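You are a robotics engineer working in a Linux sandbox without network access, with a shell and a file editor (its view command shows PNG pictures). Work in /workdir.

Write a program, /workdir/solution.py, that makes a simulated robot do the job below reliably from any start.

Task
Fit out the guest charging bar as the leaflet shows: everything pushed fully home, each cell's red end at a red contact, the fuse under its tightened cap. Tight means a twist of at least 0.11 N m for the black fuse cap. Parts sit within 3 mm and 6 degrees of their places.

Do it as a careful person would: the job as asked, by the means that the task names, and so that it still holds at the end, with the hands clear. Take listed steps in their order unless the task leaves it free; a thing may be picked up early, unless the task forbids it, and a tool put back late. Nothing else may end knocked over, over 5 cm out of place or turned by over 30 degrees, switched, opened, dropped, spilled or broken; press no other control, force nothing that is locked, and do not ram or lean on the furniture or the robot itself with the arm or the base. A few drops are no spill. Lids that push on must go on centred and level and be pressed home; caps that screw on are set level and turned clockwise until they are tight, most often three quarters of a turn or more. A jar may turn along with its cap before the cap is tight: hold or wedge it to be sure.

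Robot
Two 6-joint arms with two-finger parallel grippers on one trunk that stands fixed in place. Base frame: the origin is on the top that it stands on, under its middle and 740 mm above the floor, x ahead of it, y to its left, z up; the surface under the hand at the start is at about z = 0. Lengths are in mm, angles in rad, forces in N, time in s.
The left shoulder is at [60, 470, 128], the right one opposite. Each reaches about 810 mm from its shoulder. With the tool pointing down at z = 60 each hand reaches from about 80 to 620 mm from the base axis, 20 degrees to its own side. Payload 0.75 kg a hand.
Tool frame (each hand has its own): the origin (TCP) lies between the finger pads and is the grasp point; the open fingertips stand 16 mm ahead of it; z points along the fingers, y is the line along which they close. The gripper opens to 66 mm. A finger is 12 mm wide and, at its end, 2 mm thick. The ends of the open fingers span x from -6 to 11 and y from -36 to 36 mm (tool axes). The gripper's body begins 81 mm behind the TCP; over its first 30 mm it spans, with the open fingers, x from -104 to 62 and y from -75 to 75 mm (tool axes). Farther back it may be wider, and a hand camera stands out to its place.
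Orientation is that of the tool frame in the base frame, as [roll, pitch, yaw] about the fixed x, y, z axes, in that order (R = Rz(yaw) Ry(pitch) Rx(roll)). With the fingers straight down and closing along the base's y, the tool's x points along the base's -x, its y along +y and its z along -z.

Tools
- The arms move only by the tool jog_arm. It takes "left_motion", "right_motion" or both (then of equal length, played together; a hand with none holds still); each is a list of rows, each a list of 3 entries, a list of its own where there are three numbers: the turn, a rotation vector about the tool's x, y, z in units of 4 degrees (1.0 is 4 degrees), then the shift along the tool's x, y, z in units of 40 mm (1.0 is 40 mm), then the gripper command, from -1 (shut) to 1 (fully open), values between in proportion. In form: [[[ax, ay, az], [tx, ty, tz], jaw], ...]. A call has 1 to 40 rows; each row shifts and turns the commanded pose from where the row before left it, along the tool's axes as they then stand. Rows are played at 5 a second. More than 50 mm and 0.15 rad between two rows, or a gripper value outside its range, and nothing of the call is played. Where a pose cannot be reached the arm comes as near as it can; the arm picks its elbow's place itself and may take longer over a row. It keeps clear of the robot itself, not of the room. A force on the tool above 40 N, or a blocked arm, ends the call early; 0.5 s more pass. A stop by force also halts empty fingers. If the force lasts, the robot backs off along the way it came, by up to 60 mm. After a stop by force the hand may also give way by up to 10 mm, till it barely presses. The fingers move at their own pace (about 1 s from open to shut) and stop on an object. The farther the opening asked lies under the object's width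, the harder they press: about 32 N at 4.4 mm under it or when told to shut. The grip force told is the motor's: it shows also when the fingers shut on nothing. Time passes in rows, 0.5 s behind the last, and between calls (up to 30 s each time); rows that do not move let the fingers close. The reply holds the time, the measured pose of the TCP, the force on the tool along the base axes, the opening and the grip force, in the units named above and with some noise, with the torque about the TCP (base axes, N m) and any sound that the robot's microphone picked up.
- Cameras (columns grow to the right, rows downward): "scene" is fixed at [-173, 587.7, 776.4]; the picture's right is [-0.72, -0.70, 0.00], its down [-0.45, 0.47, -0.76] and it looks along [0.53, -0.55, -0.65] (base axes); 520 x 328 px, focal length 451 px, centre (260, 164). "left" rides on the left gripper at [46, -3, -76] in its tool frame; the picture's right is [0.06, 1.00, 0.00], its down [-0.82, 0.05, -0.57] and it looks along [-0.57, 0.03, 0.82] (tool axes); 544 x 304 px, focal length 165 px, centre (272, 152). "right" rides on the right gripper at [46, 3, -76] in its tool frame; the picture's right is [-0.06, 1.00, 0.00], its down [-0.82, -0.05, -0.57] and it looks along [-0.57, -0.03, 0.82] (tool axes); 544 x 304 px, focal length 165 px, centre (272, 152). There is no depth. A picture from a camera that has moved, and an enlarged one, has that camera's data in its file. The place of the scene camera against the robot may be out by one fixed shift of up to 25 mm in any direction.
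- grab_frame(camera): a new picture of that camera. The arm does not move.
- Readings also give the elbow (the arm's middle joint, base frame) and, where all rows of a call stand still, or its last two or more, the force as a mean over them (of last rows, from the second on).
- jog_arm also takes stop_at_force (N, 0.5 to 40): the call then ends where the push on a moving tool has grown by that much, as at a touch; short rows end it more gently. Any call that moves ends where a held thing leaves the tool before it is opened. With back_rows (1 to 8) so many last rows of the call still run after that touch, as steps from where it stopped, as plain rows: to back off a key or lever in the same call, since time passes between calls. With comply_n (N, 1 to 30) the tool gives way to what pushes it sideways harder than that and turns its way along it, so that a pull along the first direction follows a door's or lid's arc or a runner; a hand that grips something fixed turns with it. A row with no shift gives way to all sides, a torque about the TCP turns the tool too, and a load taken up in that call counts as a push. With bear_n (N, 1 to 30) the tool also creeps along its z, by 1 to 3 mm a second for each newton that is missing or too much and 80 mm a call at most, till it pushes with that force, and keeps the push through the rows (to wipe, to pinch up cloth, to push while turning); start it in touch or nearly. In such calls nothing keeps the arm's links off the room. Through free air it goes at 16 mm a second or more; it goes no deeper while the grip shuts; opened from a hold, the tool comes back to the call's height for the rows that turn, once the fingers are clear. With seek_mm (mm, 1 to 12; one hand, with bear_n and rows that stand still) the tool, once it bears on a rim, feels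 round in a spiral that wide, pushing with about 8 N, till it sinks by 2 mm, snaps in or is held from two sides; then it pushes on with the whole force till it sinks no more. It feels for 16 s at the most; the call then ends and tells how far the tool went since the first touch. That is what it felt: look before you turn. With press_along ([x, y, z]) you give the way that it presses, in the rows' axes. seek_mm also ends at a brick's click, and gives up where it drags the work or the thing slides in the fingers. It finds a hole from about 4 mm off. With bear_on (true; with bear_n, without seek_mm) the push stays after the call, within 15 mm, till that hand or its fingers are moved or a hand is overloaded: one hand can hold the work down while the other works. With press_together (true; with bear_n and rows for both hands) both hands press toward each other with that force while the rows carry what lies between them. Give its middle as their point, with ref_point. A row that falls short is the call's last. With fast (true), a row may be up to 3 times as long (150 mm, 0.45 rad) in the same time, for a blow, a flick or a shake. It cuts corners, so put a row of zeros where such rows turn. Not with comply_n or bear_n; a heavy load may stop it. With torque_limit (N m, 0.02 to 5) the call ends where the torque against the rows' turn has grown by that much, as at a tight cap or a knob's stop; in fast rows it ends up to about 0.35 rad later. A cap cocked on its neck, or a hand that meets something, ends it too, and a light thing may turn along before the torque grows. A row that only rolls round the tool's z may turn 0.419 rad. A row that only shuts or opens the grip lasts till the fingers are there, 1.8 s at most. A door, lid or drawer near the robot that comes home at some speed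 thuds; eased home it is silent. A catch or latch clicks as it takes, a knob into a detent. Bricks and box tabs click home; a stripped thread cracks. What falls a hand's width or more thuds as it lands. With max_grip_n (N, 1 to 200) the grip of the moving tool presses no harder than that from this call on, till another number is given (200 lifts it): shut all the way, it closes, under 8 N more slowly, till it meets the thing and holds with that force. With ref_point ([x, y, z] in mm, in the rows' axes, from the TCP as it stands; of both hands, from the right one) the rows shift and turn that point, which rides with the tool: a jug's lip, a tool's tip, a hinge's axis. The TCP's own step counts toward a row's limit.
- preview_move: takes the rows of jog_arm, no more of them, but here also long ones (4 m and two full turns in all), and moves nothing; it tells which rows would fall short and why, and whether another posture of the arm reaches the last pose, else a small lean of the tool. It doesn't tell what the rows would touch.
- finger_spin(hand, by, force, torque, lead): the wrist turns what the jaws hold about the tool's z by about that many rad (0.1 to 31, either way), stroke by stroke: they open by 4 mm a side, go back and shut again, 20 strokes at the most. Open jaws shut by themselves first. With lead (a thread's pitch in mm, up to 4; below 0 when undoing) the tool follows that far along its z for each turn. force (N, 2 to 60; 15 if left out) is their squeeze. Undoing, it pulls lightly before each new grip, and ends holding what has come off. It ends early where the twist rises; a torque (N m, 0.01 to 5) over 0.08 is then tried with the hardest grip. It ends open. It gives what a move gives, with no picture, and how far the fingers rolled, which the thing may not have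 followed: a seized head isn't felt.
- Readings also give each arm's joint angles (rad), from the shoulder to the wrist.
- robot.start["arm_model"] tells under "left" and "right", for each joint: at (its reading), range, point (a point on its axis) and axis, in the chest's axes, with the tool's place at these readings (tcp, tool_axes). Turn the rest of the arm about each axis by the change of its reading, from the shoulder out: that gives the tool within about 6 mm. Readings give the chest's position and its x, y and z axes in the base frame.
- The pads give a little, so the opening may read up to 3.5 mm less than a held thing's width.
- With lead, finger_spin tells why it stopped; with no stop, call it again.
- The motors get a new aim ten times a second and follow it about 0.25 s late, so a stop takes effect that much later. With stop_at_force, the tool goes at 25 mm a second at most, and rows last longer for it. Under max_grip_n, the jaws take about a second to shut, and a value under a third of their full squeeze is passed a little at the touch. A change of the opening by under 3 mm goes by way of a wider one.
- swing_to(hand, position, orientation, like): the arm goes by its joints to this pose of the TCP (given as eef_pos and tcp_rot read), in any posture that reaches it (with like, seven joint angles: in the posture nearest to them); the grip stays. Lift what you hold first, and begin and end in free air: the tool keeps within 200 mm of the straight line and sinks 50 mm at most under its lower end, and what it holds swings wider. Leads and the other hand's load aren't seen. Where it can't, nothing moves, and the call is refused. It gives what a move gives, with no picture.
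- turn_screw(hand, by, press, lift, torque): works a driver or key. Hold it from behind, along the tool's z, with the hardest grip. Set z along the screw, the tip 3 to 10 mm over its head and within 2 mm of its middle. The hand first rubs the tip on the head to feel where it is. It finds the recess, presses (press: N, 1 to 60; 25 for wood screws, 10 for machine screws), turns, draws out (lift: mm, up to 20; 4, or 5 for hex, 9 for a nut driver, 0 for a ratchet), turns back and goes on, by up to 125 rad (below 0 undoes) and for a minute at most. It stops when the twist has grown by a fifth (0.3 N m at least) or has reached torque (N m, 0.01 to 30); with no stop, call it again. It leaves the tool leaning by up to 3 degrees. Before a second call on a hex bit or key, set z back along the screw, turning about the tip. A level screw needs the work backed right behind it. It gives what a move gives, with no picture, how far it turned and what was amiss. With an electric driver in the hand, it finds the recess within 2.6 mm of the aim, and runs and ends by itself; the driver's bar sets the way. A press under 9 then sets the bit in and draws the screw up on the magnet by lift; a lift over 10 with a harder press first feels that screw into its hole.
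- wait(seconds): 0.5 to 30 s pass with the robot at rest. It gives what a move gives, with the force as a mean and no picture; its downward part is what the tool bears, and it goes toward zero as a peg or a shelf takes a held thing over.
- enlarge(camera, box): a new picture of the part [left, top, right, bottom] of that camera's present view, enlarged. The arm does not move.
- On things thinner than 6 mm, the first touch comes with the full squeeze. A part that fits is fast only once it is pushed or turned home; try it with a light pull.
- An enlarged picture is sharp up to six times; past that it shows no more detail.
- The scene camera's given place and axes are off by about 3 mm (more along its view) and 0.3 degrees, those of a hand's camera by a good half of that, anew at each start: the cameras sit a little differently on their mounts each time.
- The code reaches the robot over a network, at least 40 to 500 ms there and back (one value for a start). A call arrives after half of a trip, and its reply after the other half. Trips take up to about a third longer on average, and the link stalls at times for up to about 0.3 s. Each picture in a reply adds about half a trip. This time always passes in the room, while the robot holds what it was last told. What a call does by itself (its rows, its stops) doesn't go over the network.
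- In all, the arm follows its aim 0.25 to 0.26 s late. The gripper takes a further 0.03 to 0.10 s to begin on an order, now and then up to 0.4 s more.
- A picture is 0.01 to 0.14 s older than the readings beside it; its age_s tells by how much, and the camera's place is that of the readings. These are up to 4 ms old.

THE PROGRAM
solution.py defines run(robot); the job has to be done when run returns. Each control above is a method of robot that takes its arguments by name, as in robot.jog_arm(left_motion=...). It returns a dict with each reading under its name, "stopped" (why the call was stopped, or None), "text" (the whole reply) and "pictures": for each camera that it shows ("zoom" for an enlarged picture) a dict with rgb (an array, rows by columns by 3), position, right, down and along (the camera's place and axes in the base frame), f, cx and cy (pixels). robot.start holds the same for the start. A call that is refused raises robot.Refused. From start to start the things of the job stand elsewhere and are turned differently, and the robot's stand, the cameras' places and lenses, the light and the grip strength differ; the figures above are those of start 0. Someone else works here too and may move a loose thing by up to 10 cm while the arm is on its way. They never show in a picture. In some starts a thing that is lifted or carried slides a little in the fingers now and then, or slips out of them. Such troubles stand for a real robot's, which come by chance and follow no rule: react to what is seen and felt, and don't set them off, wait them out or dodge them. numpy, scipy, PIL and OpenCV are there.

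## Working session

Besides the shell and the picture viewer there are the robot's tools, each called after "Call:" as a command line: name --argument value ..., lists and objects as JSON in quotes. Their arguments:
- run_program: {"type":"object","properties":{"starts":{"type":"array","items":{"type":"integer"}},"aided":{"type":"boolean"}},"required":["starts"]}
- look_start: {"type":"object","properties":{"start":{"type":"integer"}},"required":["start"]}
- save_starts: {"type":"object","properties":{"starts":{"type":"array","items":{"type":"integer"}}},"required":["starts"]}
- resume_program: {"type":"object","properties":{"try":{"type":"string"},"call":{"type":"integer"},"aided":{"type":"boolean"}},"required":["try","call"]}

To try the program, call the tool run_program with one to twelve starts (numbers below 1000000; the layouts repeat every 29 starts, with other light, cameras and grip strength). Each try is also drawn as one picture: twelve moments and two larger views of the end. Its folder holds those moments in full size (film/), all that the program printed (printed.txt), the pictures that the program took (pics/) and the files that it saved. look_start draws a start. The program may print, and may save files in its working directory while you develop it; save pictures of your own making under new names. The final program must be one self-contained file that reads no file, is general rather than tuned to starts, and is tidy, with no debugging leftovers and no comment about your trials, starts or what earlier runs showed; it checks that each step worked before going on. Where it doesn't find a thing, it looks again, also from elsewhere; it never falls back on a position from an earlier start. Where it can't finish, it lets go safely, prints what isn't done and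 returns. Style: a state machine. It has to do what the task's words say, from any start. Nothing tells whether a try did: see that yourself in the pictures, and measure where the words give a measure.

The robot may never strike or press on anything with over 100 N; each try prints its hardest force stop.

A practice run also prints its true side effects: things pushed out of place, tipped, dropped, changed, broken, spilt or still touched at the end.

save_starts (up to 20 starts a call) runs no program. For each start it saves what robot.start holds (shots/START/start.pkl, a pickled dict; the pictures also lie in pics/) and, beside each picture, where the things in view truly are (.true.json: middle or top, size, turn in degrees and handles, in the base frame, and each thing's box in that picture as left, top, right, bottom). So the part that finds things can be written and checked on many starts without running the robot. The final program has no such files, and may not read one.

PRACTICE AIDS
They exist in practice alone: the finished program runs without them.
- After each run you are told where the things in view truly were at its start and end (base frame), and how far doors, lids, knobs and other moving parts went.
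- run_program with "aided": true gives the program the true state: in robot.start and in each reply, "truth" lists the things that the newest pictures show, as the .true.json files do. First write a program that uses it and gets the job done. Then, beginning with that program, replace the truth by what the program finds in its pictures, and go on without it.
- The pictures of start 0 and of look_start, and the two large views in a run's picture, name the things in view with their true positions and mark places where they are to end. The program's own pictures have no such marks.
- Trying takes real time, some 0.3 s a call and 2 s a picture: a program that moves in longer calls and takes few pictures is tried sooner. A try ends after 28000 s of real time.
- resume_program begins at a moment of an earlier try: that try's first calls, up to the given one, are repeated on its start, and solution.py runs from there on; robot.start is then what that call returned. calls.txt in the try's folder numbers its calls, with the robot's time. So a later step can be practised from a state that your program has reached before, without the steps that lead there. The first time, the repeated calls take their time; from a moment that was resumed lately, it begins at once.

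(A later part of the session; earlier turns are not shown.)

```bash
cd /workdir/dev/src; cat 50_calib.py 60_scene.py 65_find.py
```

```text
# ---------------------------------------------------------------- calibration on the bar

def fit_fingertips(arm, pictures):
    """Where the fingertips truly are in the told frame of the tool, from pictures of the empty hand."""
    tip = FINGER.solids[0].points + EY * arm.opening / 2
    tips = Shape([Solid(tip * (1, side, 1), kind=DARK_INSIDE) for side in (1, -1)])
    views = [View(picture, arm.told_mount, arm.white) for picture in pictures]
    return fit_shape(views, tips, pose(), (5, 3, 2, 1.2, 0.7), (pose(), stiffness(3, 0.003)))


def find_bar(view):
    """The bar in a view whose camera may be off by some degrees, from its row of white squares."""
    shade = view.image().mean(-1)
    bright = shade > 0.62 * cv2.dilate(shade, np.ones((9, 9)))
    squares = []
    for contour in cv2.findContours(cv2.erode(bright.astype(np.uint8), np.ones((2, 2))), cv2.RETR_LIST,
                                    cv2.CHAIN_APPROX_SIMPLE)[0]:
        flat = view.on_level(contour[:, 0], PLATE_TOP)[:, :2].astype(np.float32)
        middle, sides, _ = cv2.minAreaRect(flat)
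        if 60 < min(sides) and max(sides) < 115 and cv2.contourArea(flat) > 0.8 * sides[0] * sides[1]:
            squares.append(np.r_[middle, 0])
    fits = []
    pairs = [(a, b) for a, b in itertools.permutations(squares, 2) if 65 < norm(b - a) < 115]
    for a, b in sorted(pairs, key=lambda pair: norm((pair[0] + pair[1]) / 2 - view.camera[:3, 3]))[:2]:
        for index in (-1.5, -0.5, 0.5, 1.5):
            guess = pose((a + b) / 2 - index * PITCH * unit(b - a), axes_from(EZ, b - a))
            fits.append(fit_shape([view], BAR, guess, (16, 12, 9, 6, 4, 2.5, 1.5)))
    fits = [fit for fit in fits if fit.support > 0.5 and fit.length > 900 and lean_of(fit.frame) < 20 * DEG]
    return max(fits, key=lambda fit: (fit.support - 0.5) * fit.length, default=None)


@dataclass
class Sighting:
    """The bar as a hand's camera saw it at some reading of the joints."""
    arm: Arm
    joints: np.ndarray
    camera: np.ndarray
    weight: np.ndarray

    @staticmethod
    def of(arm, view, fit):
        lever = np.eye(6)
        lever[:3, 3:] = np.cross(view.camera[:3, 3] - fit.frame[:3, 3], np.eye(3))
        doubt = 6 * lever @ np.linalg.inv(fit.information + stiffness(100.0, 1.0)) @ lever.T
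        doubt += np.linalg.inv(stiffness(0.6, 0.2 * DEG))
        return Sighting(arm, arm.joints, inv(fit.frame) @ view.camera, np.linalg.cholesky(np.linalg.inv(doubt)).T)


def calibrate(arms, sightings, bar, bar_doubt):
    """Set each arm's joint offsets and stand so that all sightings agree. Returns the bar's pose."""
    spreads = np.r_[np.tile(np.r_[np.array([1, 1, 1, 4, 4, 4]) * DEG, 1.5, 1.5, 1.5], 2), bar_doubt, bar_doubt, bar_doubt / 300]
    state = np.r_[np.concatenate([np.r_[arm.offsets, arm.stand] for arm in arms]), 0, 0, 0]
    for count in range(6):
        placed = nudged(bar, np.r_[state[18:20], 0, 0, 0, state[20]])
        system, pull = np.diag(1 / spreads ** 2), -state / spreads ** 2
        for sighting in sightings:
            arm = sighting.arm
            k = 9 * arms.index(arm)
            joints, shoulder = sighting.joints + state[k:k + 6], arm.shoulder + state[k + 6:k + 9]
            tool = forward(shoulder, joints)
            camera, seen = tool @ arm.mount, placed @ sighting.camera
            rows = np.zeros((6, 21))
            rows[:, k:k + 6] = jacobian(shoulder, joints)
            rows[:3, k:k + 6] += np.cross(rows[3:, k:k + 6].T, camera[:3, 3] - tool[:3, 3]).T
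            rows[:3, k + 6:k + 9] = np.eye(3)
            rows[:2, 18:20] = -np.eye(2)
            rows[:, 20] = -np.r_[np.cross(EZ, seen[:3, 3] - placed[:3, 3]), EZ]
            rows, miss = sighting.weight @ rows, sighting.weight @ gap(seen, camera)
            trust = 1.0 if count < 2 else 1 / (1 + miss @ miss / 25)
            system += trust * rows.T @ rows
            pull += trust * rows.T @ miss
        state += np.linalg.solve(system, pull)
    for k, arm in enumerate(arms):
        arm.offsets, arm.stand = state[9 * k:9 * k + 6], state[9 * k + 6:9 * k + 9]
    return nudged(bar, np.r_[state[18:20], 0, 0, 0, state[20]])



# ---------------------------------------------------------------- the parts and their grips

PAD_X = 2.75
AROUND = range(0, 180, 15)


@dataclass
class Grip:
    """The tool's pose in a part's frame, the width between the fingers, and how little it is liked.

    Only a grip across the part's z can seat it."""
    tool: np.ndarray
    width: float
    cost: float

    @property
    def across(self):
        return abs(self.tool[2, 1]) < 0.5

    @property
    def tilt(self):
        """The fingers' angle to the part's z; positive with the camera on the side of the pins."""
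        return np.arctan2(-self.tool[2, 0], -self.tool[2, 2])


def grips_across(bearings, width, height, beyond=6.0, cost=0.0, tilts=range(-130, 131, 10), pad=PAD_X):
    """Grips that close on a point of the part's z axis, with the fingertips reaching somewhat beyond it."""
    grips = []
    for bearing, side, tilt in itertools.product(bearings, (1, -1), tilts):
        closing = turn(EZ * bearing * DEG) @ EX * side
        axes = axes_from(turn(-closing * tilt * DEG) @ -EZ, closing)
        grips.append(Grip(pose(height * EZ, axes) @ pose((-pad, 0, beyond - 16)), width, cost))
    return grips


def grips_lengthwise(shape, beyond):
    """Grips from end to end, to get a part out of a narrow place."""
    return [Grip(pose(shape.centre, axes_from(way, side * EZ)) @ pose((-PAD_X, 0, beyond - 16)), shape.high[2] - shape.low[2], 1.0)
            for way in circle(1, 0, count=36) for side in (1, -1)]


@dataclass(eq=False)
class Part:
    """A part, its seat on its host or on the bar, and what is known of it so far."""
    name: str
    shape: Shape
    folds: int                  # how often it looks alike in a turn about its z; 0 is always
    patch: tuple                # the colour and size by which it is spotted
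    grips: list
    rests: list                 # the ways up, in its own axes, in which it can be set on the table
    seat: np.ndarray
    entry: float                # its height over the seat where the two first meet
    host: "Part" = None
    fitting: str = "plug"
    best_tilt: float = 0.0      # the grip's tilt that shows the camera best how it meets its seat
    frame: np.ndarray = None
    seated: bool = False
    setbacks: int = 0

    def __post_init__(self):
        self.grips = [grip for grip in self.grips
                      if self.shape.distance(apply(grip.tool, both_fingers(INNER_FACE, grip.width))).min() > 0]

    def templates(self):
        return Templates(self.shape, self.folds)

    def alike(self, frame):
        count = self.folds or 24
        return [frame @ spin(2 * np.pi * k / count) for k in range(count)]

    def turned(self, frame, axes):
        """The pose turned about the middle of the part's body, along its own axes."""
        body = self.shape.solids[0].points.mean(0) if self.folds else self.shape.centre
        return frame @ pose(body, axes) @ pose(-body)

    def squared(self, frame):
        """The nearest pose that stands or lies flat."""
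        upward = frame[2, :3]
        sides = np.eye(3) if self.folds else np.array([EZ, unit(upward * (1, 1, 0))])
        side = sides[np.argmax(np.abs(sides @ upward))]
        return self.turned(frame, turn_between(side * np.sign(side @ upward), upward))

    def mistakable(self, frame):
        """Poses that have nearly the same outline."""
        quarters = [EX * 2] + ([EZ, 2 * EZ, EX, -EX, EY, -EY] if self.folds else [])
        return [self.turned(frame, turn(quarter * np.pi / 2)) for quarter in quarters]


def leaflet_parts():
    """The parts in the order of the leaflet."""
    def socket(number):
        return pose((0, (3 - number) * PITCH, PLATE_TOP)) @ spin(90 * DEG)

    def box_grips(length, width, heights, beyond=6.0):
        return [grip for k, height in enumerate(heights) for bearing, size, cost in ((0, length, 0), (90, width, 0.2))
                for grip in grips_across([bearing], size, height, beyond, cost + 0.2 * k)]

    fuse_grips = grips_across(AROUND, 6.3, 27, 3.5, tilts=range(-40, 41, 10)) \
        + grips_across(AROUND, 6.3, 23, -1.8, 1.0, (-50, 50)) + grips_across(AROUND, 6.3, 16, 2.3, 1.0, (-90, 90))
    fuse = Part("fuse", fuse_shape(), 0, ("white", 9), fuse_grips, [EX], pose((0, HOLDER_Y, 29)), 18, fitting="drop")
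    cap_grips = grips_across(AROUND, 24, 16, tilts=[0], pad=0) \
        + grips_across(AROUND, 24, 13, 4, 0.5, (-135, -90, -45, -30, -15, 15, 30, 45, 90, 135))
    cap = Part("fuse cap", cap_shape(), 0, ("black", 24), cap_grips, [EZ, EX], pose((0, HOLDER_Y, 40)), 21, fitting="screw")
    blank = Part("green blanking plug", blank_shape(), 2, ("green", 30),
                 grips_across([90], 5, 12) + grips_across([0], 26, 12, cost=0.3), [EZ], socket(5), 19)
    silver = Part("silver battery charger", cell_charger_shape(), 1, ("red", 9), grips_across([90], 50, 13), [EZ], socket(4), 19)
    cell_grips = grips_across(AROUND, 14.4, 0, 4, tilts=(-120, -105, -90, -75, -60, 60, 75, 90, 105, 120)) \
        + grips_lengthwise(cell_shape(), 3)
    cells = [Part("purple cell", cell_shape(), 0, ("purple", 20), cell_grips, [EX], pose((0, y, 33.2), ALONG_X), 11.6, silver, "cell")
             for y in (-12.5, 12.5)]
    red = Part("red travel adaptor", adaptor_shape(), 2, ("red", 36), box_grips(38, 36, (15, 20)), [EX, EY, EZ], socket(3), 19)
    black, white = (Part(colour + " USB charger", usb_charger_shape(colour), 2, (colour, 34), box_grips(38, 26, (22, 30)),
                         [EX, EY], socket(number), 19) for colour, number in (("black", 2), ("white", 1)))
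    blue = Part("blue flat-pin charger", flat_pin_shape(), 2, ("blue", 28), box_grips(28, 28, (16, 22)), [EX, EY],
                pose(28 * EZ), 16, red, best_tilt=20 * DEG)
    fan = Part("teal mini fan", fan_shape(), 2, ("teal", 28),
               grips_across([90], 12, 16) + grips_across([0], 20, 11, 3) + grips_across([0], 42, 49, 3, 1.5), [EY],
               pose(40 * EZ), 9, black, best_tilt=35 * DEG)
    light = Part("yellow night light", night_light_shape(), 2, ("yellow", 26),
                 box_grips(20, 12, (10,), 3) + grips_across(range(0, 180, 30), 28, 35.5, 5, 0.8), [unit((0, 1, 0.26))],
                 pose(40 * EZ), 9, white, best_tilt=35 * DEG)
    return [fuse, cap, blank, silver, *cells, red, black, white, blue, fan, light]


# ---------------------------------------------------------------- the room

def edge_points(corners, spacing):
    """Points along a closed polygon."""
    return np.vstack([np.linspace(a, b, int(norm(b - a) / spacing) + 2)[:-1] for a, b in zip(corners, np.roll(corners, -1, 0))])


def finger_points():
    sections = [(16, -3, 8.5, 0, 2), (-38, -20, 20, 4.5, 19), (-55, -25, 31, 4.5, 23), (-81, -25, 25, 4.5, 23)]
    rings = []
    for z in (16, 12, 7, 1, -6, -14, -23, -33, -44, -55, -68):
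        low, high, inner, outer = (np.interp(-z, [-s[0] for s in sections], [s[k] for s in sections]) for k in range(1, 5))
        rings.append(edge_points(rectangle(high - low, outer - inner, z, (low + high) / 2, (inner + outer) / 2), 8 - z / 8))
    return np.vstack(rings)


def body_points():
    half = [(62, 25), (32, 75), (-35, 75), (-104, 28)]
    outline = np.array([(x, y, 0.0) for x, y in half + [(x, -y) for x, y in half[::-1]]])
    rings = [edge_points(outline * size, 14) - 80 * EZ for size in (0.2, 0.4, 0.6, 0.8, 1)]
    rings += [edge_points(outline, 18) - z * EZ for z in (100, 125)]
    return np.vstack(rings + [circle(12, -72, 46, count=6), lathe([(55, -155), (45, -190), (40, -230)], count=10)])


FINGER_POINTS, BODY_POINTS = finger_points(), body_points()
INNER_FACE = np.array([(x, 0.2 + 0.03 * back, 16 - back) for back in range(0, 55, 3)
                       for x in np.linspace(-3 - 0.33 * back, 8.5 + 0.23 * back, 7)])


def both_fingers(points, opening):
    one = points + EY * opening / 2
    return np.vstack([one, one * (1, -1, 1)])


def clearance(points, things, enough=25.0):
    """The least distance of the points from the table and the things, up to enough."""
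    least = min(points[:, 2].min(), enough)
    low, high = points.min(0), points.max(0)
    for shape, frame in things:
        middle = apply(frame, shape.centre)
        if norm(np.clip(middle, low, high) - middle) < shape.radius + least:
            local = (points - frame[:3, 3]) @ frame[:3, :3]
            near = np.maximum(shape.low - local, local - shape.high).max(1) < least
            if near.any():
                least = min(least, float(shape.distance(local[near]).min()))
    return least


class Scene:
    """Where everything is believed to be."""

    def __init__(self):
        self.bar = self.block = None
        self.leaflets, self.clutter = [], []
        self.parts = leaflet_parts()

    def things(self, *without):
        """All but some parts or shapes, as (shape, pose)."""
        fixed = [(BAR, self.bar), (BLOCK, self.block), (TRUNK, np.eye(4))] + [(LEAFLET, frame) for frame in self.leaflets]
        fixed += [(shape, np.eye(4)) for shape in self.clutter]
        loose = [(part.shape, part.frame) for part in self.parts if part not in without]
        return [(shape, frame) for shape, frame in fixed + loose if frame is not None and shape not in without]

    def base_of(self, part):
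        """What the part is seated on, as (shape, pose)."""
        return (BAR, self.bar) if part.host is None else (part.host.shape, part.host.frame)

    def seat_of(self, part):
        return self.base_of(part)[1] @ part.seat


# ---------------------------------------------------------------- finding things

def on_table(frame, shift, angle):
    """The prior of a thing that stands flat."""
    return frame, stiffness((shift, shift, 0.3), (0.001, 0.001, angle))


def find_block(views, scene):
    guesses = [scene.bar @ pose((x, y, 0)) for x in (148, 175) for y in range(-100, 101, 33)]
    fits = [fit_shape(views, BLOCK, guess, (22, 14, 8, 4, 2), on_table(guess, 50, 0.1), [(BAR, scene.bar)]) for guess in guesses]
    best = max(fits, key=lambda fit: fit.support)
    return best.frame if best.support > 0.4 else None


def find_leaflets(views, scene):
    """The leaflets that stand in a row behind the block."""
    guesses = [scene.bar @ pose((342, y, 0)) for y in range(-760, 761, 40)]
    fits = [fit_shape(views, LEAFLET, guess, (24, 14, 8), on_table(guess, 30, 0.04)) for guess in guesses]
    fits = [fit_shape(views, LEAFLET, fit.frame, (4, 2), on_table(fit.frame, 30, 0.04)) for fit in fits if fit.support > 0.3]
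    found = []
    for fit in sorted(fits, key=lambda fit: (0.45 - fit.support) * fit.length):
        if fit.support > 0.45 and fit.length > 100 and all(norm(fit.frame[:3, 3] - other[:3, 3]) > 420 for other in found):
            found.append(fit.frame)
    return found


def find_clutter(views, scene):
    """Large coloured things that belong to other jobs, each as a low prism."""
    clutter = []
    for view in views:
        image = view.image(1)
        coloured = (image.min(-1) < 0.62 * image.max(-1)) & (image.max(-1) > 0.3)
        strange = np.uint8(coloured & (cv2.dilate(view.mask(scene.things(TRUNK)), np.ones((13, 13))) == 0))
        strange = cv2.morphologyEx(strange, cv2.MORPH_OPEN, np.ones((5, 5)))
        for contour in cv2.findContours(strange, cv2.RETR_EXTERNAL, cv2.CHAIN_APPROX_SIMPLE)[0]:
            outline = np.float32(view.on_level(cv2.convexHull(contour)[:, 0], 14)[:, :2])
            if cv2.contourArea(outline) > 4500:
                corners = cv2.approxPolyDP(outline, 3, True)[:, 0]
                clutter.append(Shape([Solid(np.array([(x, y, z) for x, y in corners for z in (0, 34)], float))]))
    return clutter


def standing_out(view, colour, scene, without):
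    """How much each pixel that no known thing explains has this colour."""
    image = view.image()
    known = [(shape, view.camera @ frame) for shape, frame in view.covers] + scene.things(BLOCK, TRUNK, LEAFLET, BAR, without)
    free = cv2.dilate(view.mask(known), np.ones((5, 5))) == 0
    bar, block, leaflets = (view.mask([thing for thing in scene.things() if thing[0] is kind]) for kind in (BAR, BLOCK, LEAFLET))
    like = likeness(colour, image) * free
    if colour == "black":
        return like * ramp(image.max(-1), 0.5, 0.15) * np.where(bar, 0.6, 1)
    if colour != "white":
        return like * np.where(leaflets, 0.6, 1)
    free &= cv2.dilate(bar | leaflets, np.ones((5, 5))) == 0
    table = np.float32(free & (block == 0) & (like > 0.5))
    usual = cv2.blur(image[..., 2] * table, (91, 91)) / (cv2.blur(table, (91, 91)) + 1e-3)
    brighter = image[..., 2] / (usual + 1e-3)
    return like * free * np.where(cv2.erode(block, np.ones((5, 5))), ramp(image[..., 2], 0.3, 0.6), ramp(brighter, 1.05, 1.25))


def blobs(image, size):
    """The round bright patches of about this size in pixels, as (strength, pixel)."""
    smooth = cv2.GaussianBlur(np.float32(image), (0, 0), 0.38 * size) * (0.38 * size) ** 2 / 2
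    xx, xy, yy = (cv2.Sobel(smooth, -1, order, 2 - order) for order in (2, 1, 0))
    heat = -(xx + yy) / 2 - np.hypot((xx - yy) / 2, xy)
    peaks = (heat == cv2.dilate(heat, np.ones((2 * int(size / 2) + 5,) * 2, np.uint8))) & (heat > 0.06)
    return [(heat[row, column], (column, row)) for row, column in np.argwhere(peaks)]


def seeds_of(part, views, scene):
    """Places, with the view that shows them, that have a patch like the part's; the likeliest first."""
    colour, size = part.patch
    seeds = []
    for view in views:
        for strength, pixel in blobs(standing_out(view, colour, scene, part), size * view.f / (view.camera[2, 3] - 28)):
            place = view.on_level(pixel, 28)
            if norm((place[0] - 60, abs(place[1]) - 470)) > 130:
                whole = view.shows(place + circle(part.shape.radius, 0, count=12)).mean()
                seeds.append((strength * (0.3 + 0.7 * whole), view, place))
    return [seed[1:] for seed in sorted(seeds, key=lambda seed: -seed[0])]


def colour_share(part, frame, view, others):
    """How much of what a view shows of the part's coloured solids has their colours."""
    eye, likes = apply(inv(frame), view.camera[:3, 3]), []
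    for k, solid in enumerate(part.shape.solids):
        if solid.colour != "any":
            low, high = solid.points.min(0), solid.points.max(0)
            points = (low + high) / 2 + 0.42 * (high - low) * sphere_points(int(norm(high - low) ** 2 / 60))
            points = apply(frame, points[~part.shape.hides(eye, points, np.full(len(points), k))])
            pixels = view.project(points[view.shows(points, others)])[0]
            if len(pixels):
                likes += list(likeness(solid.colour, view.sample(pixels[None]))[0])
    return np.mean(likes) if likes else 1.0


def judged(part, fit, views, scene):
    """The fit, believed the less the more its colours are wrong, or it is upended, sunk in something or floating."""
    points = apply(fit.frame, part.shape.points)
    colour = np.mean([colour_share(part, fit.frame, view, scene.things(part, TRUNK)) for view in views])
    inside = clearance(apply(fit.frame, [part.shape.centre]), scene.things(part, BLOCK, BAR, part.host))
    fit.belief = ramp(colour, 0.1, 0.55) * (1 - 0.35 * ramp(lean_of(fit.frame), 105 * DEG, 140 * DEG)) * ramp(inside, -6, 0) \
        * ramp(points[:, 2].min(), -14, -3) * ramp(clearance(points, scene.things(part)), 20, 4)
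    return fit


def fit_part(part, views, guesses, scene, spread):
    """The part's best pose near any of the guesses, in the sharpest views that show it."""
    others = scene.things(part, TRUNK)
    middle = apply(guesses[0], part.shape.centre)
    around = apply(guesses[0], part.shape.solids[0].points)
    shown = [view.shows(around, others).mean() for view in views]
    views = [view for view, share in zip(views, shown) if share > max(0.6 * max(shown), 0.2)]
    views = sorted(views, key=lambda view: view.f / norm(view.camera[:3, 3] - middle))[-3:]
    if not views:
        return Fit(guesses[0])

    def best_of(starts, reach, lean, fits=()):
        fits = [*fits, *(judged(part, fit_shape(views, part.shape, start, narrowing(reach, views, start),
                                                (start, stiffness(20, (lean, lean, 0.5))), others, 1.0), views, scene)
                         for start in starts)]
        return max(fits, key=lambda fit: fit.evidence)

    best = best_of(guesses, spread, 0.5)
    best = best_of([part.squared(guess) for guess in guesses], spread, 0.003, [best])
    best = best_of(part.mistakable(best.frame), 6, 0.3, [best])
    better = judged(part, best_fit(views, part.shape, [best.frame], 6, None, others, 1.0), views, scene)
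    best = max(best, better, key=lambda fit: fit.evidence)
    square = best_of([part.squared(best.frame)], 6, 0.002)
    return square if square.evidence > 0.9 * best.evidence else best


def search_near(part, view, place, radius, views, scene):
    """The part's best pose in any attitude about a place."""
    others = scene.things(part, TRUNK, BLOCK, BAR, LEAFLET)
    fits = [fit_shape([view], part.shape, guess, narrowing(5, [view], guess), (guess, stiffness(12, 1.0)), others)
            for guess in part.templates.search(view, place, radius, 10, lambda attitudes: attitudes[:, 2, 2] > -0.6)]
    fits = sorted(fits, key=lambda fit: -fit.evidence * colour_share(part, fit.frame, view, others))[:4]
    if fits[0].support < 0.3:
        return Fit(fits[0].frame)
    return fit_part(part, views, [fit.frame for fit in fits], scene, 7)


def find_part(part, views, scene):
    """The part's best fit anywhere in the views."""
    best, tried = Fit(pose()), []
    if part.name == "fuse" and scene.block is not None:
        stored = scene.block @ FUSE_HOLE
        best = fit_shape(views, part.shape, stored, (3, 2, 1.5), on_table(stored, 2, 1), scene.things(part), 1.0)
        if best.support > 0.33:
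            return best
    for view, place in seeds_of(part, views, scene):
        if sum(norm(place - other) < 22 for other in tried) < (3 if norm(place - best.frame[:3, 3]) < 45 else 1):
            tried.append(place)
            fit = search_near(part, view, place, max(part.shape.radius - 0.6 * part.patch[1], 10), views, scene)
            best = max(best, fit, key=lambda fit: fit.evidence)
        if len(tried) == 12 or best.support * best.belief > 0.6 and len(tried) > 1:
            break
    return best
```

```bash
cd /workdir/dev/src; cat 70_plan.py 80_job.py; cat ../rec.py ../dv.py; tail -60 /workdir/solution.py
```

```text
# ---------------------------------------------------------------- planning

BACK, LIFT, HOVER = 80.0, 45.0, 30.0


def route_to(arm, goal, things, load=None):
    """Joint angles that lead to a pose clear of the things, or None. The load is points in the tool's frame."""
    points = np.vstack([both_fingers(FINGER_POINTS[::2], arm.opening), BODY_POINTS] + ([] if load is None else [load]))
    ends = arm.joints, arm.joints_for(goal)
    places = [arm.tool_at(joints)[:3, 3] for joints in ends]
    rooms = [clearance(apply(arm.tool_at(joints), points), things) for joints in ends]

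    def raised(joints, height):
        tool = shifted(arm.tool_at(joints), height * EZ)
        inward = unit((arm.shoulder - apply(tool, -HAND * EZ)) * (1, 1, 0))
        trials = arm.joints_for(np.array([shifted(tool, inward * pull) for pull in range(0, 300, 10)]))
        return np.clip(trials[np.argmax(trials[:, 2] > min(joints[2], 0.6) - 0.01)], LOWEST, HIGHEST)

    @functools.cache
    def clear(first, second):
        a, b = (raised(ends[end], height) if height else ends[end] for end, height in (first, second))
        for joints in np.linspace(a, b, int(np.abs(b - a) @ (500, 400, 250, 150, 150, 80) / 25) + 2)[1:]:
            tool = arm.tool_at(joints)
            needed = min([20.0] + [room - 2 + 0.1 * norm(tool[:3, 3] - place) for room, place in zip(rooms, places)])
            if clearance(apply(tool, points), things) < needed:
                return False
        return True

    for up, down in sorted(itertools.product((0, 50, 110, 180, 250), repeat=2), key=sum):
        stops = list(dict.fromkeys([(0, 0), (0, up), (1, down), (1, 0)]))
        if all(clear(first, second) for first, second in zip(stops, stops[1:])):
            return [raised(ends[end], height) if height else ends[end] for end, height in stops[1:]]
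    return None


def viewpoints(arm, target, distance):
    """Poses of the tool from which its camera sees a point clear of the fingers."""
    ways = [EZ] + [turn(EZ * bearing * DEG) @ turn(EY * slant * DEG) @ EZ
                   for slant in (10, 20, 30, 42, 55) for bearing in range(0, 360, 30)]
    eyes = np.array([pose(target + distance * way, axes_from(-way, EY)) for way in ways])
    rolls = np.array([spin(roll * DEG) for roll in range(0, 360, 30)])
    sight = pose(arm.mount[:3, 3], turn(EY * -9 * DEG))
    return (eyes[:, None] @ rolls @ inv(sight)).reshape(-1, 4, 4)


def reach_cost(arm, tools, lift):
    """How awkward it is for an arm to be at these poses, over them and behind them; infinite out of reach."""
    raised = tools.copy()
    raised[..., 2, 3] += lift
    least = np.min([leeway(arm.joints_for(poses)) for poses in (tools, raised, tools @ pose(-BACK * EZ))], axis=0)
    return np.where(least > 0.04, 1.5 * ramp(least, 0.3, 0.04) ** 2, np.inf)


def room_cost(tool, width, things):
    """How cramped the hand is as it comes to a grip or leaves it, and how wide it should open for that."""
    body = clearance(apply(tool, np.vstack([BODY_POINTS, BODY_POINTS[::3] - BACK * EZ])), things)
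    if body < 5:
        return np.inf, OPEN
    best = (np.inf, OPEN)
    for opening in sorted({min(width + extra, OPEN) for extra in (16, 10, 6)}, reverse=True):
        points = both_fingers(FINGER_POINTS, opening)
        path = np.vstack([points] + [points[points[:, 2] > 10] - back * EZ for back in (8, 16, 26, 38)])
        room = clearance(apply(tool, path), things, 5)
        if room > -0.5:
            best = min(best, (3 * ramp(room, 4.5, -0.5) ** 2 + 0.8 * ramp(opening - width, 16, 6) ** 2, opening))
        if room > 4.5 or room < -8:
            break
    return best[0] + 1.5 * ramp(body, 20, 5) ** 2, best[1]


def seating_cost(part, grip, tool):
    """How poorly a grip, with the tool so posed at the seat, serves to seat the part."""
    slant = np.arccos(np.clip(-tool[2, 2], -1, 1))
    if not grip.across or slant > {"screw": 1, "cell": 31}.get(part.fitting, 81) * DEG:
        return np.inf
    if part.fitting == "cell":
        return (slant / (30 * DEG)) ** 2 + 20 * abs(tool[2, 1])
    return ((grip.tilt - part.best_tilt) / (45 * DEG)) ** 2


def resting_places(part, scene):
    """Poses, with their cost, in which a part can be set on the free table to be gripped anew."""
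    places = []
    for y, up, yaw in itertools.product((-230, -140, -50, 50, 140, 230), part.rests, range(0, 360, 30)):
        frame = spin(yaw * DEG) @ pose(axes=turn_between(up, EZ)) @ pose(-part.shape.centre)
        frame = shifted(frame, (scene.bar[0, 3] - 112, y, -apply(frame, part.shape.points)[:, 2].min()))
        places.append((frame, 4.0 if up is EZ and part.folds else 2.5))
    things = scene.things(part, BAR, TRUNK)
    return [(frame, cost) for frame, cost in places
            if clearance(apply(frame, part.shape.centre) * (1, 1, 0) + lathe([(20, 13), (50, 13)], count=12), things) > 12]


@dataclass
class Leg:
    """One carry: by which arm and grip, and to which pose of the part."""
    arm: Arm
    grip: Grip
    goal: np.ndarray
    seats: bool


class Planner:
    """Finds the cheapest way to a part's seat, if need be with the part set down and gripped anew on the way."""

    def __init__(self, part, scene, arms):
        self.part, self.scene, self.arms, self.things = part, scene, arms, scene.things(part)
        self.tools = np.array([grip.tool for grip in part.grips])
        self.alike = np.unique([self.kind_of(grip) for grip in part.grips], axis=0, return_inverse=True)[1].ravel()
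        self.frames, self.tolls, self.costs, self.checked = [], [], [], set()

    def kind_of(self, grip):
        """What is the same for grips that the part's symmetry turns into each other."""
        closing = grip.tool[0, 1 if grip.across else 2] + 1j * grip.tool[1, 1 if grip.across else 2]
        bearing = closing ** self.part.folds
        return np.round(np.r_[grip.tool[2], grip.width, bearing.real, bearing.imag] + 1e-4, 2) + 0.0

    def add_place(self, frame, toll, lift):
        tools = frame @ self.tools
        slant = np.arccos(np.clip(-tools[:, 2, 2], -1, 1))
        low = (tools[:, 2, :3] @ BODY_POINTS.T).min(1) + tools[:, 2, 3]
        usable = (low > 5) & (slant < 85 * DEG)
        costs = np.full((len(self.arms), len(tools)), np.inf)
        if usable.any():
            costs[:, usable] = [reach_cost(arm, tools[usable], lift) for arm in self.arms]
        self.frames.append(frame)
        self.tolls.append(toll)
        self.costs.append(costs + 0.4 * (slant / (45 * DEG)) ** 2 + [grip.cost / 2 for grip in self.part.grips])

    def check(self, place, k):
        """Add the cost of the room that a grip has at a place. Returns whether that was known already."""
        if (place, k) in self.checked:
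            return True
        self.checked.add((place, k))
        self.costs[place][:, k] += room_cost(self.frames[place] @ self.tools[k], self.part.grips[k].width, self.things)[0]
        return False

    def cheapest(self):
        """The cost and the carries, as (arm, place, grip, place, grip), of the way from place 0 to place 1."""
        order = np.argsort(self.alike, kind="stable")
        firsts = np.searchsorted(self.alike[order], np.arange(self.alike.max() + 1))
        kinds = np.minimum.reduceat(np.array(self.costs)[..., order], firsts, axis=2).reshape(len(self.frames), -1)
        onward, stops = [kinds[1]], []
        for _ in range(2):
            stops.append(kinds + ((kinds + onward[-1]).min(1) + self.tolls)[:, None])
            onward.append(np.minimum(kinds[1], stops[-1].min(0)))
        place, carries = 0, []
        total = (kinds[0] + onward[-1]).min()
        while place != 1 and total < np.inf:
            rest = onward.pop()
            choice = (kinds[place] + rest).argmin()
            goal = 1 if rest[choice] == kinds[1, choice] else stops[len(onward) - 1][:, choice].argmin()
            side, kind = divmod(choice, len(firsts))
            taken, left = (np.where(self.alike == kind, self.costs[end][side], np.inf).argmin() for end in (place, goal))
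            carries.append((side, place, taken, goal, left))
            place = goal
        return total, carries

    def solve(self):
        while True:
            total, carries = self.cheapest()
            if all([self.check(*end) for carry in carries for end in (carry[1:3], carry[3:5])]):
                return total, carries

    def first_leg(self):
        part, seat = self.part, self.scene.seat_of(self.part)
        self.add_place(part.frame, np.inf, LIFT)
        self.add_place(seat, np.inf, part.entry + HOVER)
        self.costs[1] += [seating_cost(part, grip, seat @ grip.tool) for grip in part.grips]
        total, carries = self.solve()
        if total > 4:
            for place in (0, 1):
                for k in np.flatnonzero(self.costs[place].min(0) < np.inf):
                    self.check(place, k)
            for frame, toll in resting_places(part, self.scene):
                self.add_place(frame, toll, LIFT)
            total, carries = self.solve()
        if not carries:
            return None
        side, _, taken, goal, left = carries[0]
        return Leg(self.arms[side], part.grips[taken], self.frames[goal] @ self.tools[left] @ inv(self.tools[taken]), goal == 1)


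# ---------------------------------------------------------------- the job

class Setback(Exception):
    """A step did not work."""


class Job:
    def __init__(self, robot):
        self.robot = robot
        self.arms = [Arm(robot, "left"), Arm(robot, "right")]
        self.scene = Scene()
        self.sightings = []

    def park(self, arm):
        home = pose((230, arm.sign * 480, 260), DOWN)
        if norm(arm.tool[:3, 3] - home[:3, 3]) > 60:
            arm.swing(route_to(arm, home, self.scene.things()) or [arm.joints_for(home)])

    def travel(self, arm, route):
        self.park(self.arms[arm is self.arms[0]])
        if arm.swing(route):
            raise Setback("the arm was stopped on its way")

    def look_at(self, target, distance, points, dislike):
        """Bring a camera to the least disliked place from which it sees the target, and photograph the points."""
        things, options = self.scene.things(), []
        for arm in self.arms:
            tools = viewpoints(arm, target, distance)
            joints = arm.joints_for(tools)
            costs = dislike(tools @ arm.mount) + 0.15 * np.abs(joints - arm.joints).sum(1)
            options += [(costs[k], arm, tools[k]) for k in np.flatnonzero(leeway(joints) > 0.08)]
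        for _, arm, tool in sorted(options, key=lambda option: option[0]):
            if clearance(apply(tool, np.vstack([both_fingers(FINGER_POINTS, OPEN), BODY_POINTS])), things) > 22:
                route = route_to(arm, tool, things)
                if route:
                    self.travel(arm, route)
                    return arm, arm.photograph(points)
        return None, None

    def sight_bar(self, arm, view, reaches):
        """Add what a view shows of the bar to the calibration."""
        bar = self.scene.bar
        fit = None if bar is None else fit_shape([view], BAR, bar, reaches)
        if reaches[0] > 10 and (fit is None or fit.support < 0.62):
            found = find_bar(view)
            fit = found if found and (fit is None or found.frame[:3, 1] @ bar[:3, 1] > 0 and found.support > fit.support) else fit
        if fit is None or fit.support < 0.5 or fit.length < 600:
            return None
        self.sightings.append(Sighting.of(arm, view, fit))
        bar = pose(fit.frame[:3, 3] * (1, 1, 0), axes_from(EZ, fit.frame[:3, 1])) if bar is None else bar
        self.scene.bar = calibrate(self.arms, self.sightings, bar, 100.0)
        return fit

    def calibrate(self):
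        for arm in self.arms:
            self.park(arm)
        for arm in self.arms:
            good = 0
            for x, y, z, yaw in ((240, 130, 270, 0), (300, 190, 230, -75), (330, 100, 200, 50),
                                 (260, 20, 250, 0), (200, 60, 280, -20), (340, 260, 260, -30)):
                self.travel(arm, [arm.joints_for(pose((x, arm.sign * y, z), turn(EZ * arm.sign * yaw * DEG) @ DOWN))])
                if arm.mount is arm.told_mount:
                    tips = fit_fingertips(arm, [arm.photograph(apply(arm.tool, box(20, 84, (-8, 20)))).picture])
                    arm.mount = inv(tips.frame) @ arm.told_mount if tips.support > 0.4 else arm.mount
                bar = self.scene.bar
                view = arm.photograph(box((150, 380), (-380, 380), 80) if bar is None else apply(bar, box(160, (-290, 260), (30, 40))))
                fit = self.sight_bar(arm, view, (25, 16, 12, 9, 6, 4, 2.5, 1.5))
                if fit:
                    plates = apply(fit.frame, np.vstack([rectangle(64, 64, PLATE_TOP, y=k * PITCH) for k in range(-2, 3)]))
                    pixels = view.project(plates[view.shows(plates)])[0]
                    arm.white = np.percentile(view.sample(pixels[None])[0] * view.white, 75, axis=0)
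                    good += 1
                if good == 3:
                    break
            if good < 2:
                raise Setback("the bar is not to be seen")


"""dev wrapper: records every robot call"""
import pickle,time,numpy as np
class Rec:
    def __init__(s,robot):
        s.r=robot; s.start=robot.start; s.Refused=robot.Refused; s.f=open('log.txt','w'); s.p=open('rec.pkl','wb'); s.n=0; s.t0=time.time(); s.clock=0
        pickle.dump(('start',{},robot.start),s.p)
    def log(s,*a): print(f'[{s.n} {s.clock:.0f}s]',*a,file=s.f,flush=True)
    def put(s,*a): pickle.dump(('put',s.n,a),s.p); s.p.flush()
    def __getattr__(s,name):
        fn=getattr(s.r,name)
        def w(**k):
            r=fn(**k); s.n+=1; s.clock=r.get('clock',s.clock)
            if r.get('truth'): s.truth=r['truth']
            pickle.dump((name,k,{a:b for a,b in r.items() if a!='pictures'}),s.p); s.p.flush(); return r
        return w
def load(path):
    out=[]
    with open(path+'/rec.pkl','rb') as f:
        while True:
            try: out.append(pickle.load(f))
            except EOFError: return out
import os; os.environ['OPENBLAS_NUM_THREADS']='1'
import sys,pickle,glob,time,json; sys.path.insert(0,'/workdir/dev')
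from sol import *
np.set_printoptions(precision=2,suppress=True,linewidth=200)
def cam_of(p): 
    R=np.array([p['right'],p['down'],p['along']]).T; u,_,vt=np.linalg.svd(R); return pose(p['position'],u@vt)
def tool_of(r,h): return pose(r[h+'_eef_pos'],Rotation.from_euler('xyz',r[h+'_tcp_rot']).as_matrix())
def draw(view,items,scale=1,gamma=0.7,text='',others=(),crop=None):
    im=(255*(view.rgb[...,::-1]/255.)**gamma).astype('uint8'); im=cv2.resize(im,None,fx=scale,fy=scale,interpolation=cv2.INTER_CUBIC)
    for shape,T in items:
        eye=apply(inv(T),view.camera[:3,3]); px=norm(np.clip(eye,shape.low,shape.high)-eye)/view.f
        P=apply(T,shape.outline(eye,max(px*4/scale,0.2)).points); P=P[view.shows(P,others)]
        for u in (view.project(P)[0]+0.5)*scale-0.5: cv2.circle(im,(int(round(u[0]*8)),int(round(u[1]*8))),5,(255,255,0) if shape.solids[0].colour not in('teal','blue','green') else (255,0,255),-1,cv2.LINE_AA,3)
    if crop is not None:
        c=(view.project(apply(items[0][1],items[0][0].centre))[0]*scale); im=cv2.getRectSubPix(im,(crop,crop),(float(int(c[0]))+.5,float(int(c[1]))+.5))
    cv2.putText(im,text,(3,14),0,0.45,(0,255,255),1,cv2.LINE_AA)
    return im
def sheet(ims,cols=3,out='/tmp/m.jpg'):
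    h=max(i.shape[0] for i in ims);w=max(i.shape[1] for i in ims); M=np.zeros((h*((len(ims)+cols-1)//cols),w*cols,3),'uint8')
    for k,i in enumerate(ims): M[k//cols*h:k//cols*h+i.shape[0],k%cols*w:k%cols*w+i.shape[1]]=i
    cv2.imwrite(out,M,[1,92])
def ps(T): return np.r_[T[:3,3],Rotation.from_matrix(T[:3,:3]).as_euler('xyz')/DEG]
def dg(g): return np.r_[g[:3],g[3:]/DEG]
def fit_dims(build,P,free,items,rounds=4,reach=0.8,sig=1.0):
    """items: list of [views, T, prior|None]; bundle-adjust the named dimensions."""
    from scipy.spatial import cKDTree
    P=dict(P)
    for it in range(rounds):
        S=build(**P); pieces=S.solids+S.marks
        dS=[]
        for k in free:
            S2=build(**{**P,k:P[k]+0.01}); dS.append([(b.points-a.points)/0.01 for a,b in zip(pieces,S2.solids+S2.marks)])
        n=len(free); H=np.eye(n)/sig**2; g=np.zeros(n); sup=[]
        for item in items:
            views,T,prior=item[:3]
            f=fit_shape(views,S,T,[reach*1.5,reach],prior); item[1]=T=f.frame; sup.append(f.support)
            A=np.zeros((6+n,6+n)); b=np.zeros(6+n); A[:6,:6]+=np.eye(6)*1e-3
            if prior is not None: A[:6,:6]+=prior[1]; b[:6]+=prior[1]@gap(prior[0],T)
            for v in views:
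                sc=Scan(v,S,T,reach)
                if sc.count<6: continue
                off,m=sc.match(np.zeros(sc.count),sc.reach*0.6); J=np.zeros((sc.count,n)); pull=sc.jacobian[:,:3]@T[:3,:3]
                for o in np.unique(sc.line.owners):
                    r=np.flatnonzero(sc.line.owners==o); V=pieces[o].points
                    d=V[None]-sc.line.points[r][:,None]; t=(d*sc.line.tangents[r][:,None]).sum(-1); e=norm(d-t[...,None]*sc.line.tangents[r][:,None])
                    i=np.argmin(e+1e3*(t>0),1); j=np.argmin(e+1e3*(t<=0),1); a=np.arange(len(r)); w=(-t[a,i]/(t[a,j]-t[a,i]+1e-9))[:,None]
                    for k in range(n): J[r,k]=((dS[k][o][i]*(1-w)+dS[k][o][j]*w)*pull[r]).sum(1)
                R=np.hstack([sc.jacobian,J]); w=m*np.maximum(sc.weights,0.5); A+=R.T@(R*w[:,None]); b+=R.T@(off*w)
            K=A[6:,:6]@np.linalg.inv(A[:6,:6]); H+=A[6:,6:]-K@A[:6,6:]; g+=b[6:]-K@b[:6]
        d=np.linalg.solve(H,g); sd=np.sqrt(np.diag(np.linalg.inv(H)))
        for k,x in zip(free,d): P[k]+=x
    print(' '.join(f'{k}={P[k]:.2f}({s:.2f})' for k,s in zip(free,sd)),'sup',np.array(sup) if len(sup)<16 else np.percentile(sup,[0,25,50,100]))
    return P
def views_of(d):
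    import rec
    out=[]
    for x in rec.load(d):
        if x[0]=='put' and x[2][0]=='view':
            _,tag,pic,cam,white,cov,tool,op,items=x[2]
            v=View(pic,cam,white,list(zip((FINGER,FINGER_MIRRORED),cov))); v.tag,v.n,v.tool,v.op,v.items=tag,x[1],tool,op,items; out.append(v)
    return out
def survey_of(s):
    d=sorted(glob.glob(f'/workdir/runs/*_start{s}/survey.pkl'))[-1]; D=pickle.load(open(d,'rb')); out=[]
    for tag,side,tool,pic,op in D['views']:
        _,_,mount,white=D['arms'][side]; v=View(pic,tool@mount,white,fingers(inv(mount),op)); v.tag=tag; v.side=side; out.append(v)
    return D,out
def truth_of(s):
    out={}
    for c in ('scene','left','right'):
        for t in json.load(open(f'/workdir/shots/{s%29}/pics/000_{c}.true.json'))['things']: out[(t['name'],round(t['centre'][0]/10))]=t
    return list(out.values())
TN={'fuse':'ceramic fuse','fuse cap':'black fuse cap'}
import sys; sys.path.insert(0,'/workdir/dev')
from dv import *; from rec import Rec
def run(robot):
    R=Rec(robot); J=Job(R); J.calibrate(); sc=J.scene; out=[]
    R.log('bar',ps(sc.bar),len(J.sightings),[a.offsets/DEG for a in J.arms])
    sc.leaflets=[sc.bar@pose((330,y,0)) for y in (-800,-400,0,400,800)]
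    for side in (-1,1):
        for x,y in ((-60,100),(-60,300),(95,300),(95,100),(250,100),(250,300)):
            t=apply(sc.bar,(x,side*y-10,20))
            arm,v=J.look_at(t,310,t+box(200,420,0),lambda c:6*norm(c[:,:2,3]-t[:2])/310+3*(1-c[:,1,0]))
            if v is None: R.log('no view',t); continue
            out.append(('survey',arm.side,arm.joints,v.picture,arm.opening)); f=J.sight_bar(arm,v,(6,4,2.5,1.5))
            R.log(t,arm.side,ps(v.camera),v.f,f and (f.support,f.length),ps(sc.bar))
    A={a.side:a for a in J.arms}
    pickle.dump(dict(bar=sc.bar,arms={a.side:(a.offsets,a.stand,a.mount,a.white) for a in J.arms},start=robot.start,
        views=[(tag,s,A[s].tool_at(q),p,o) for tag,s,q,p,o in out]),open('survey.pkl','wb'))
```

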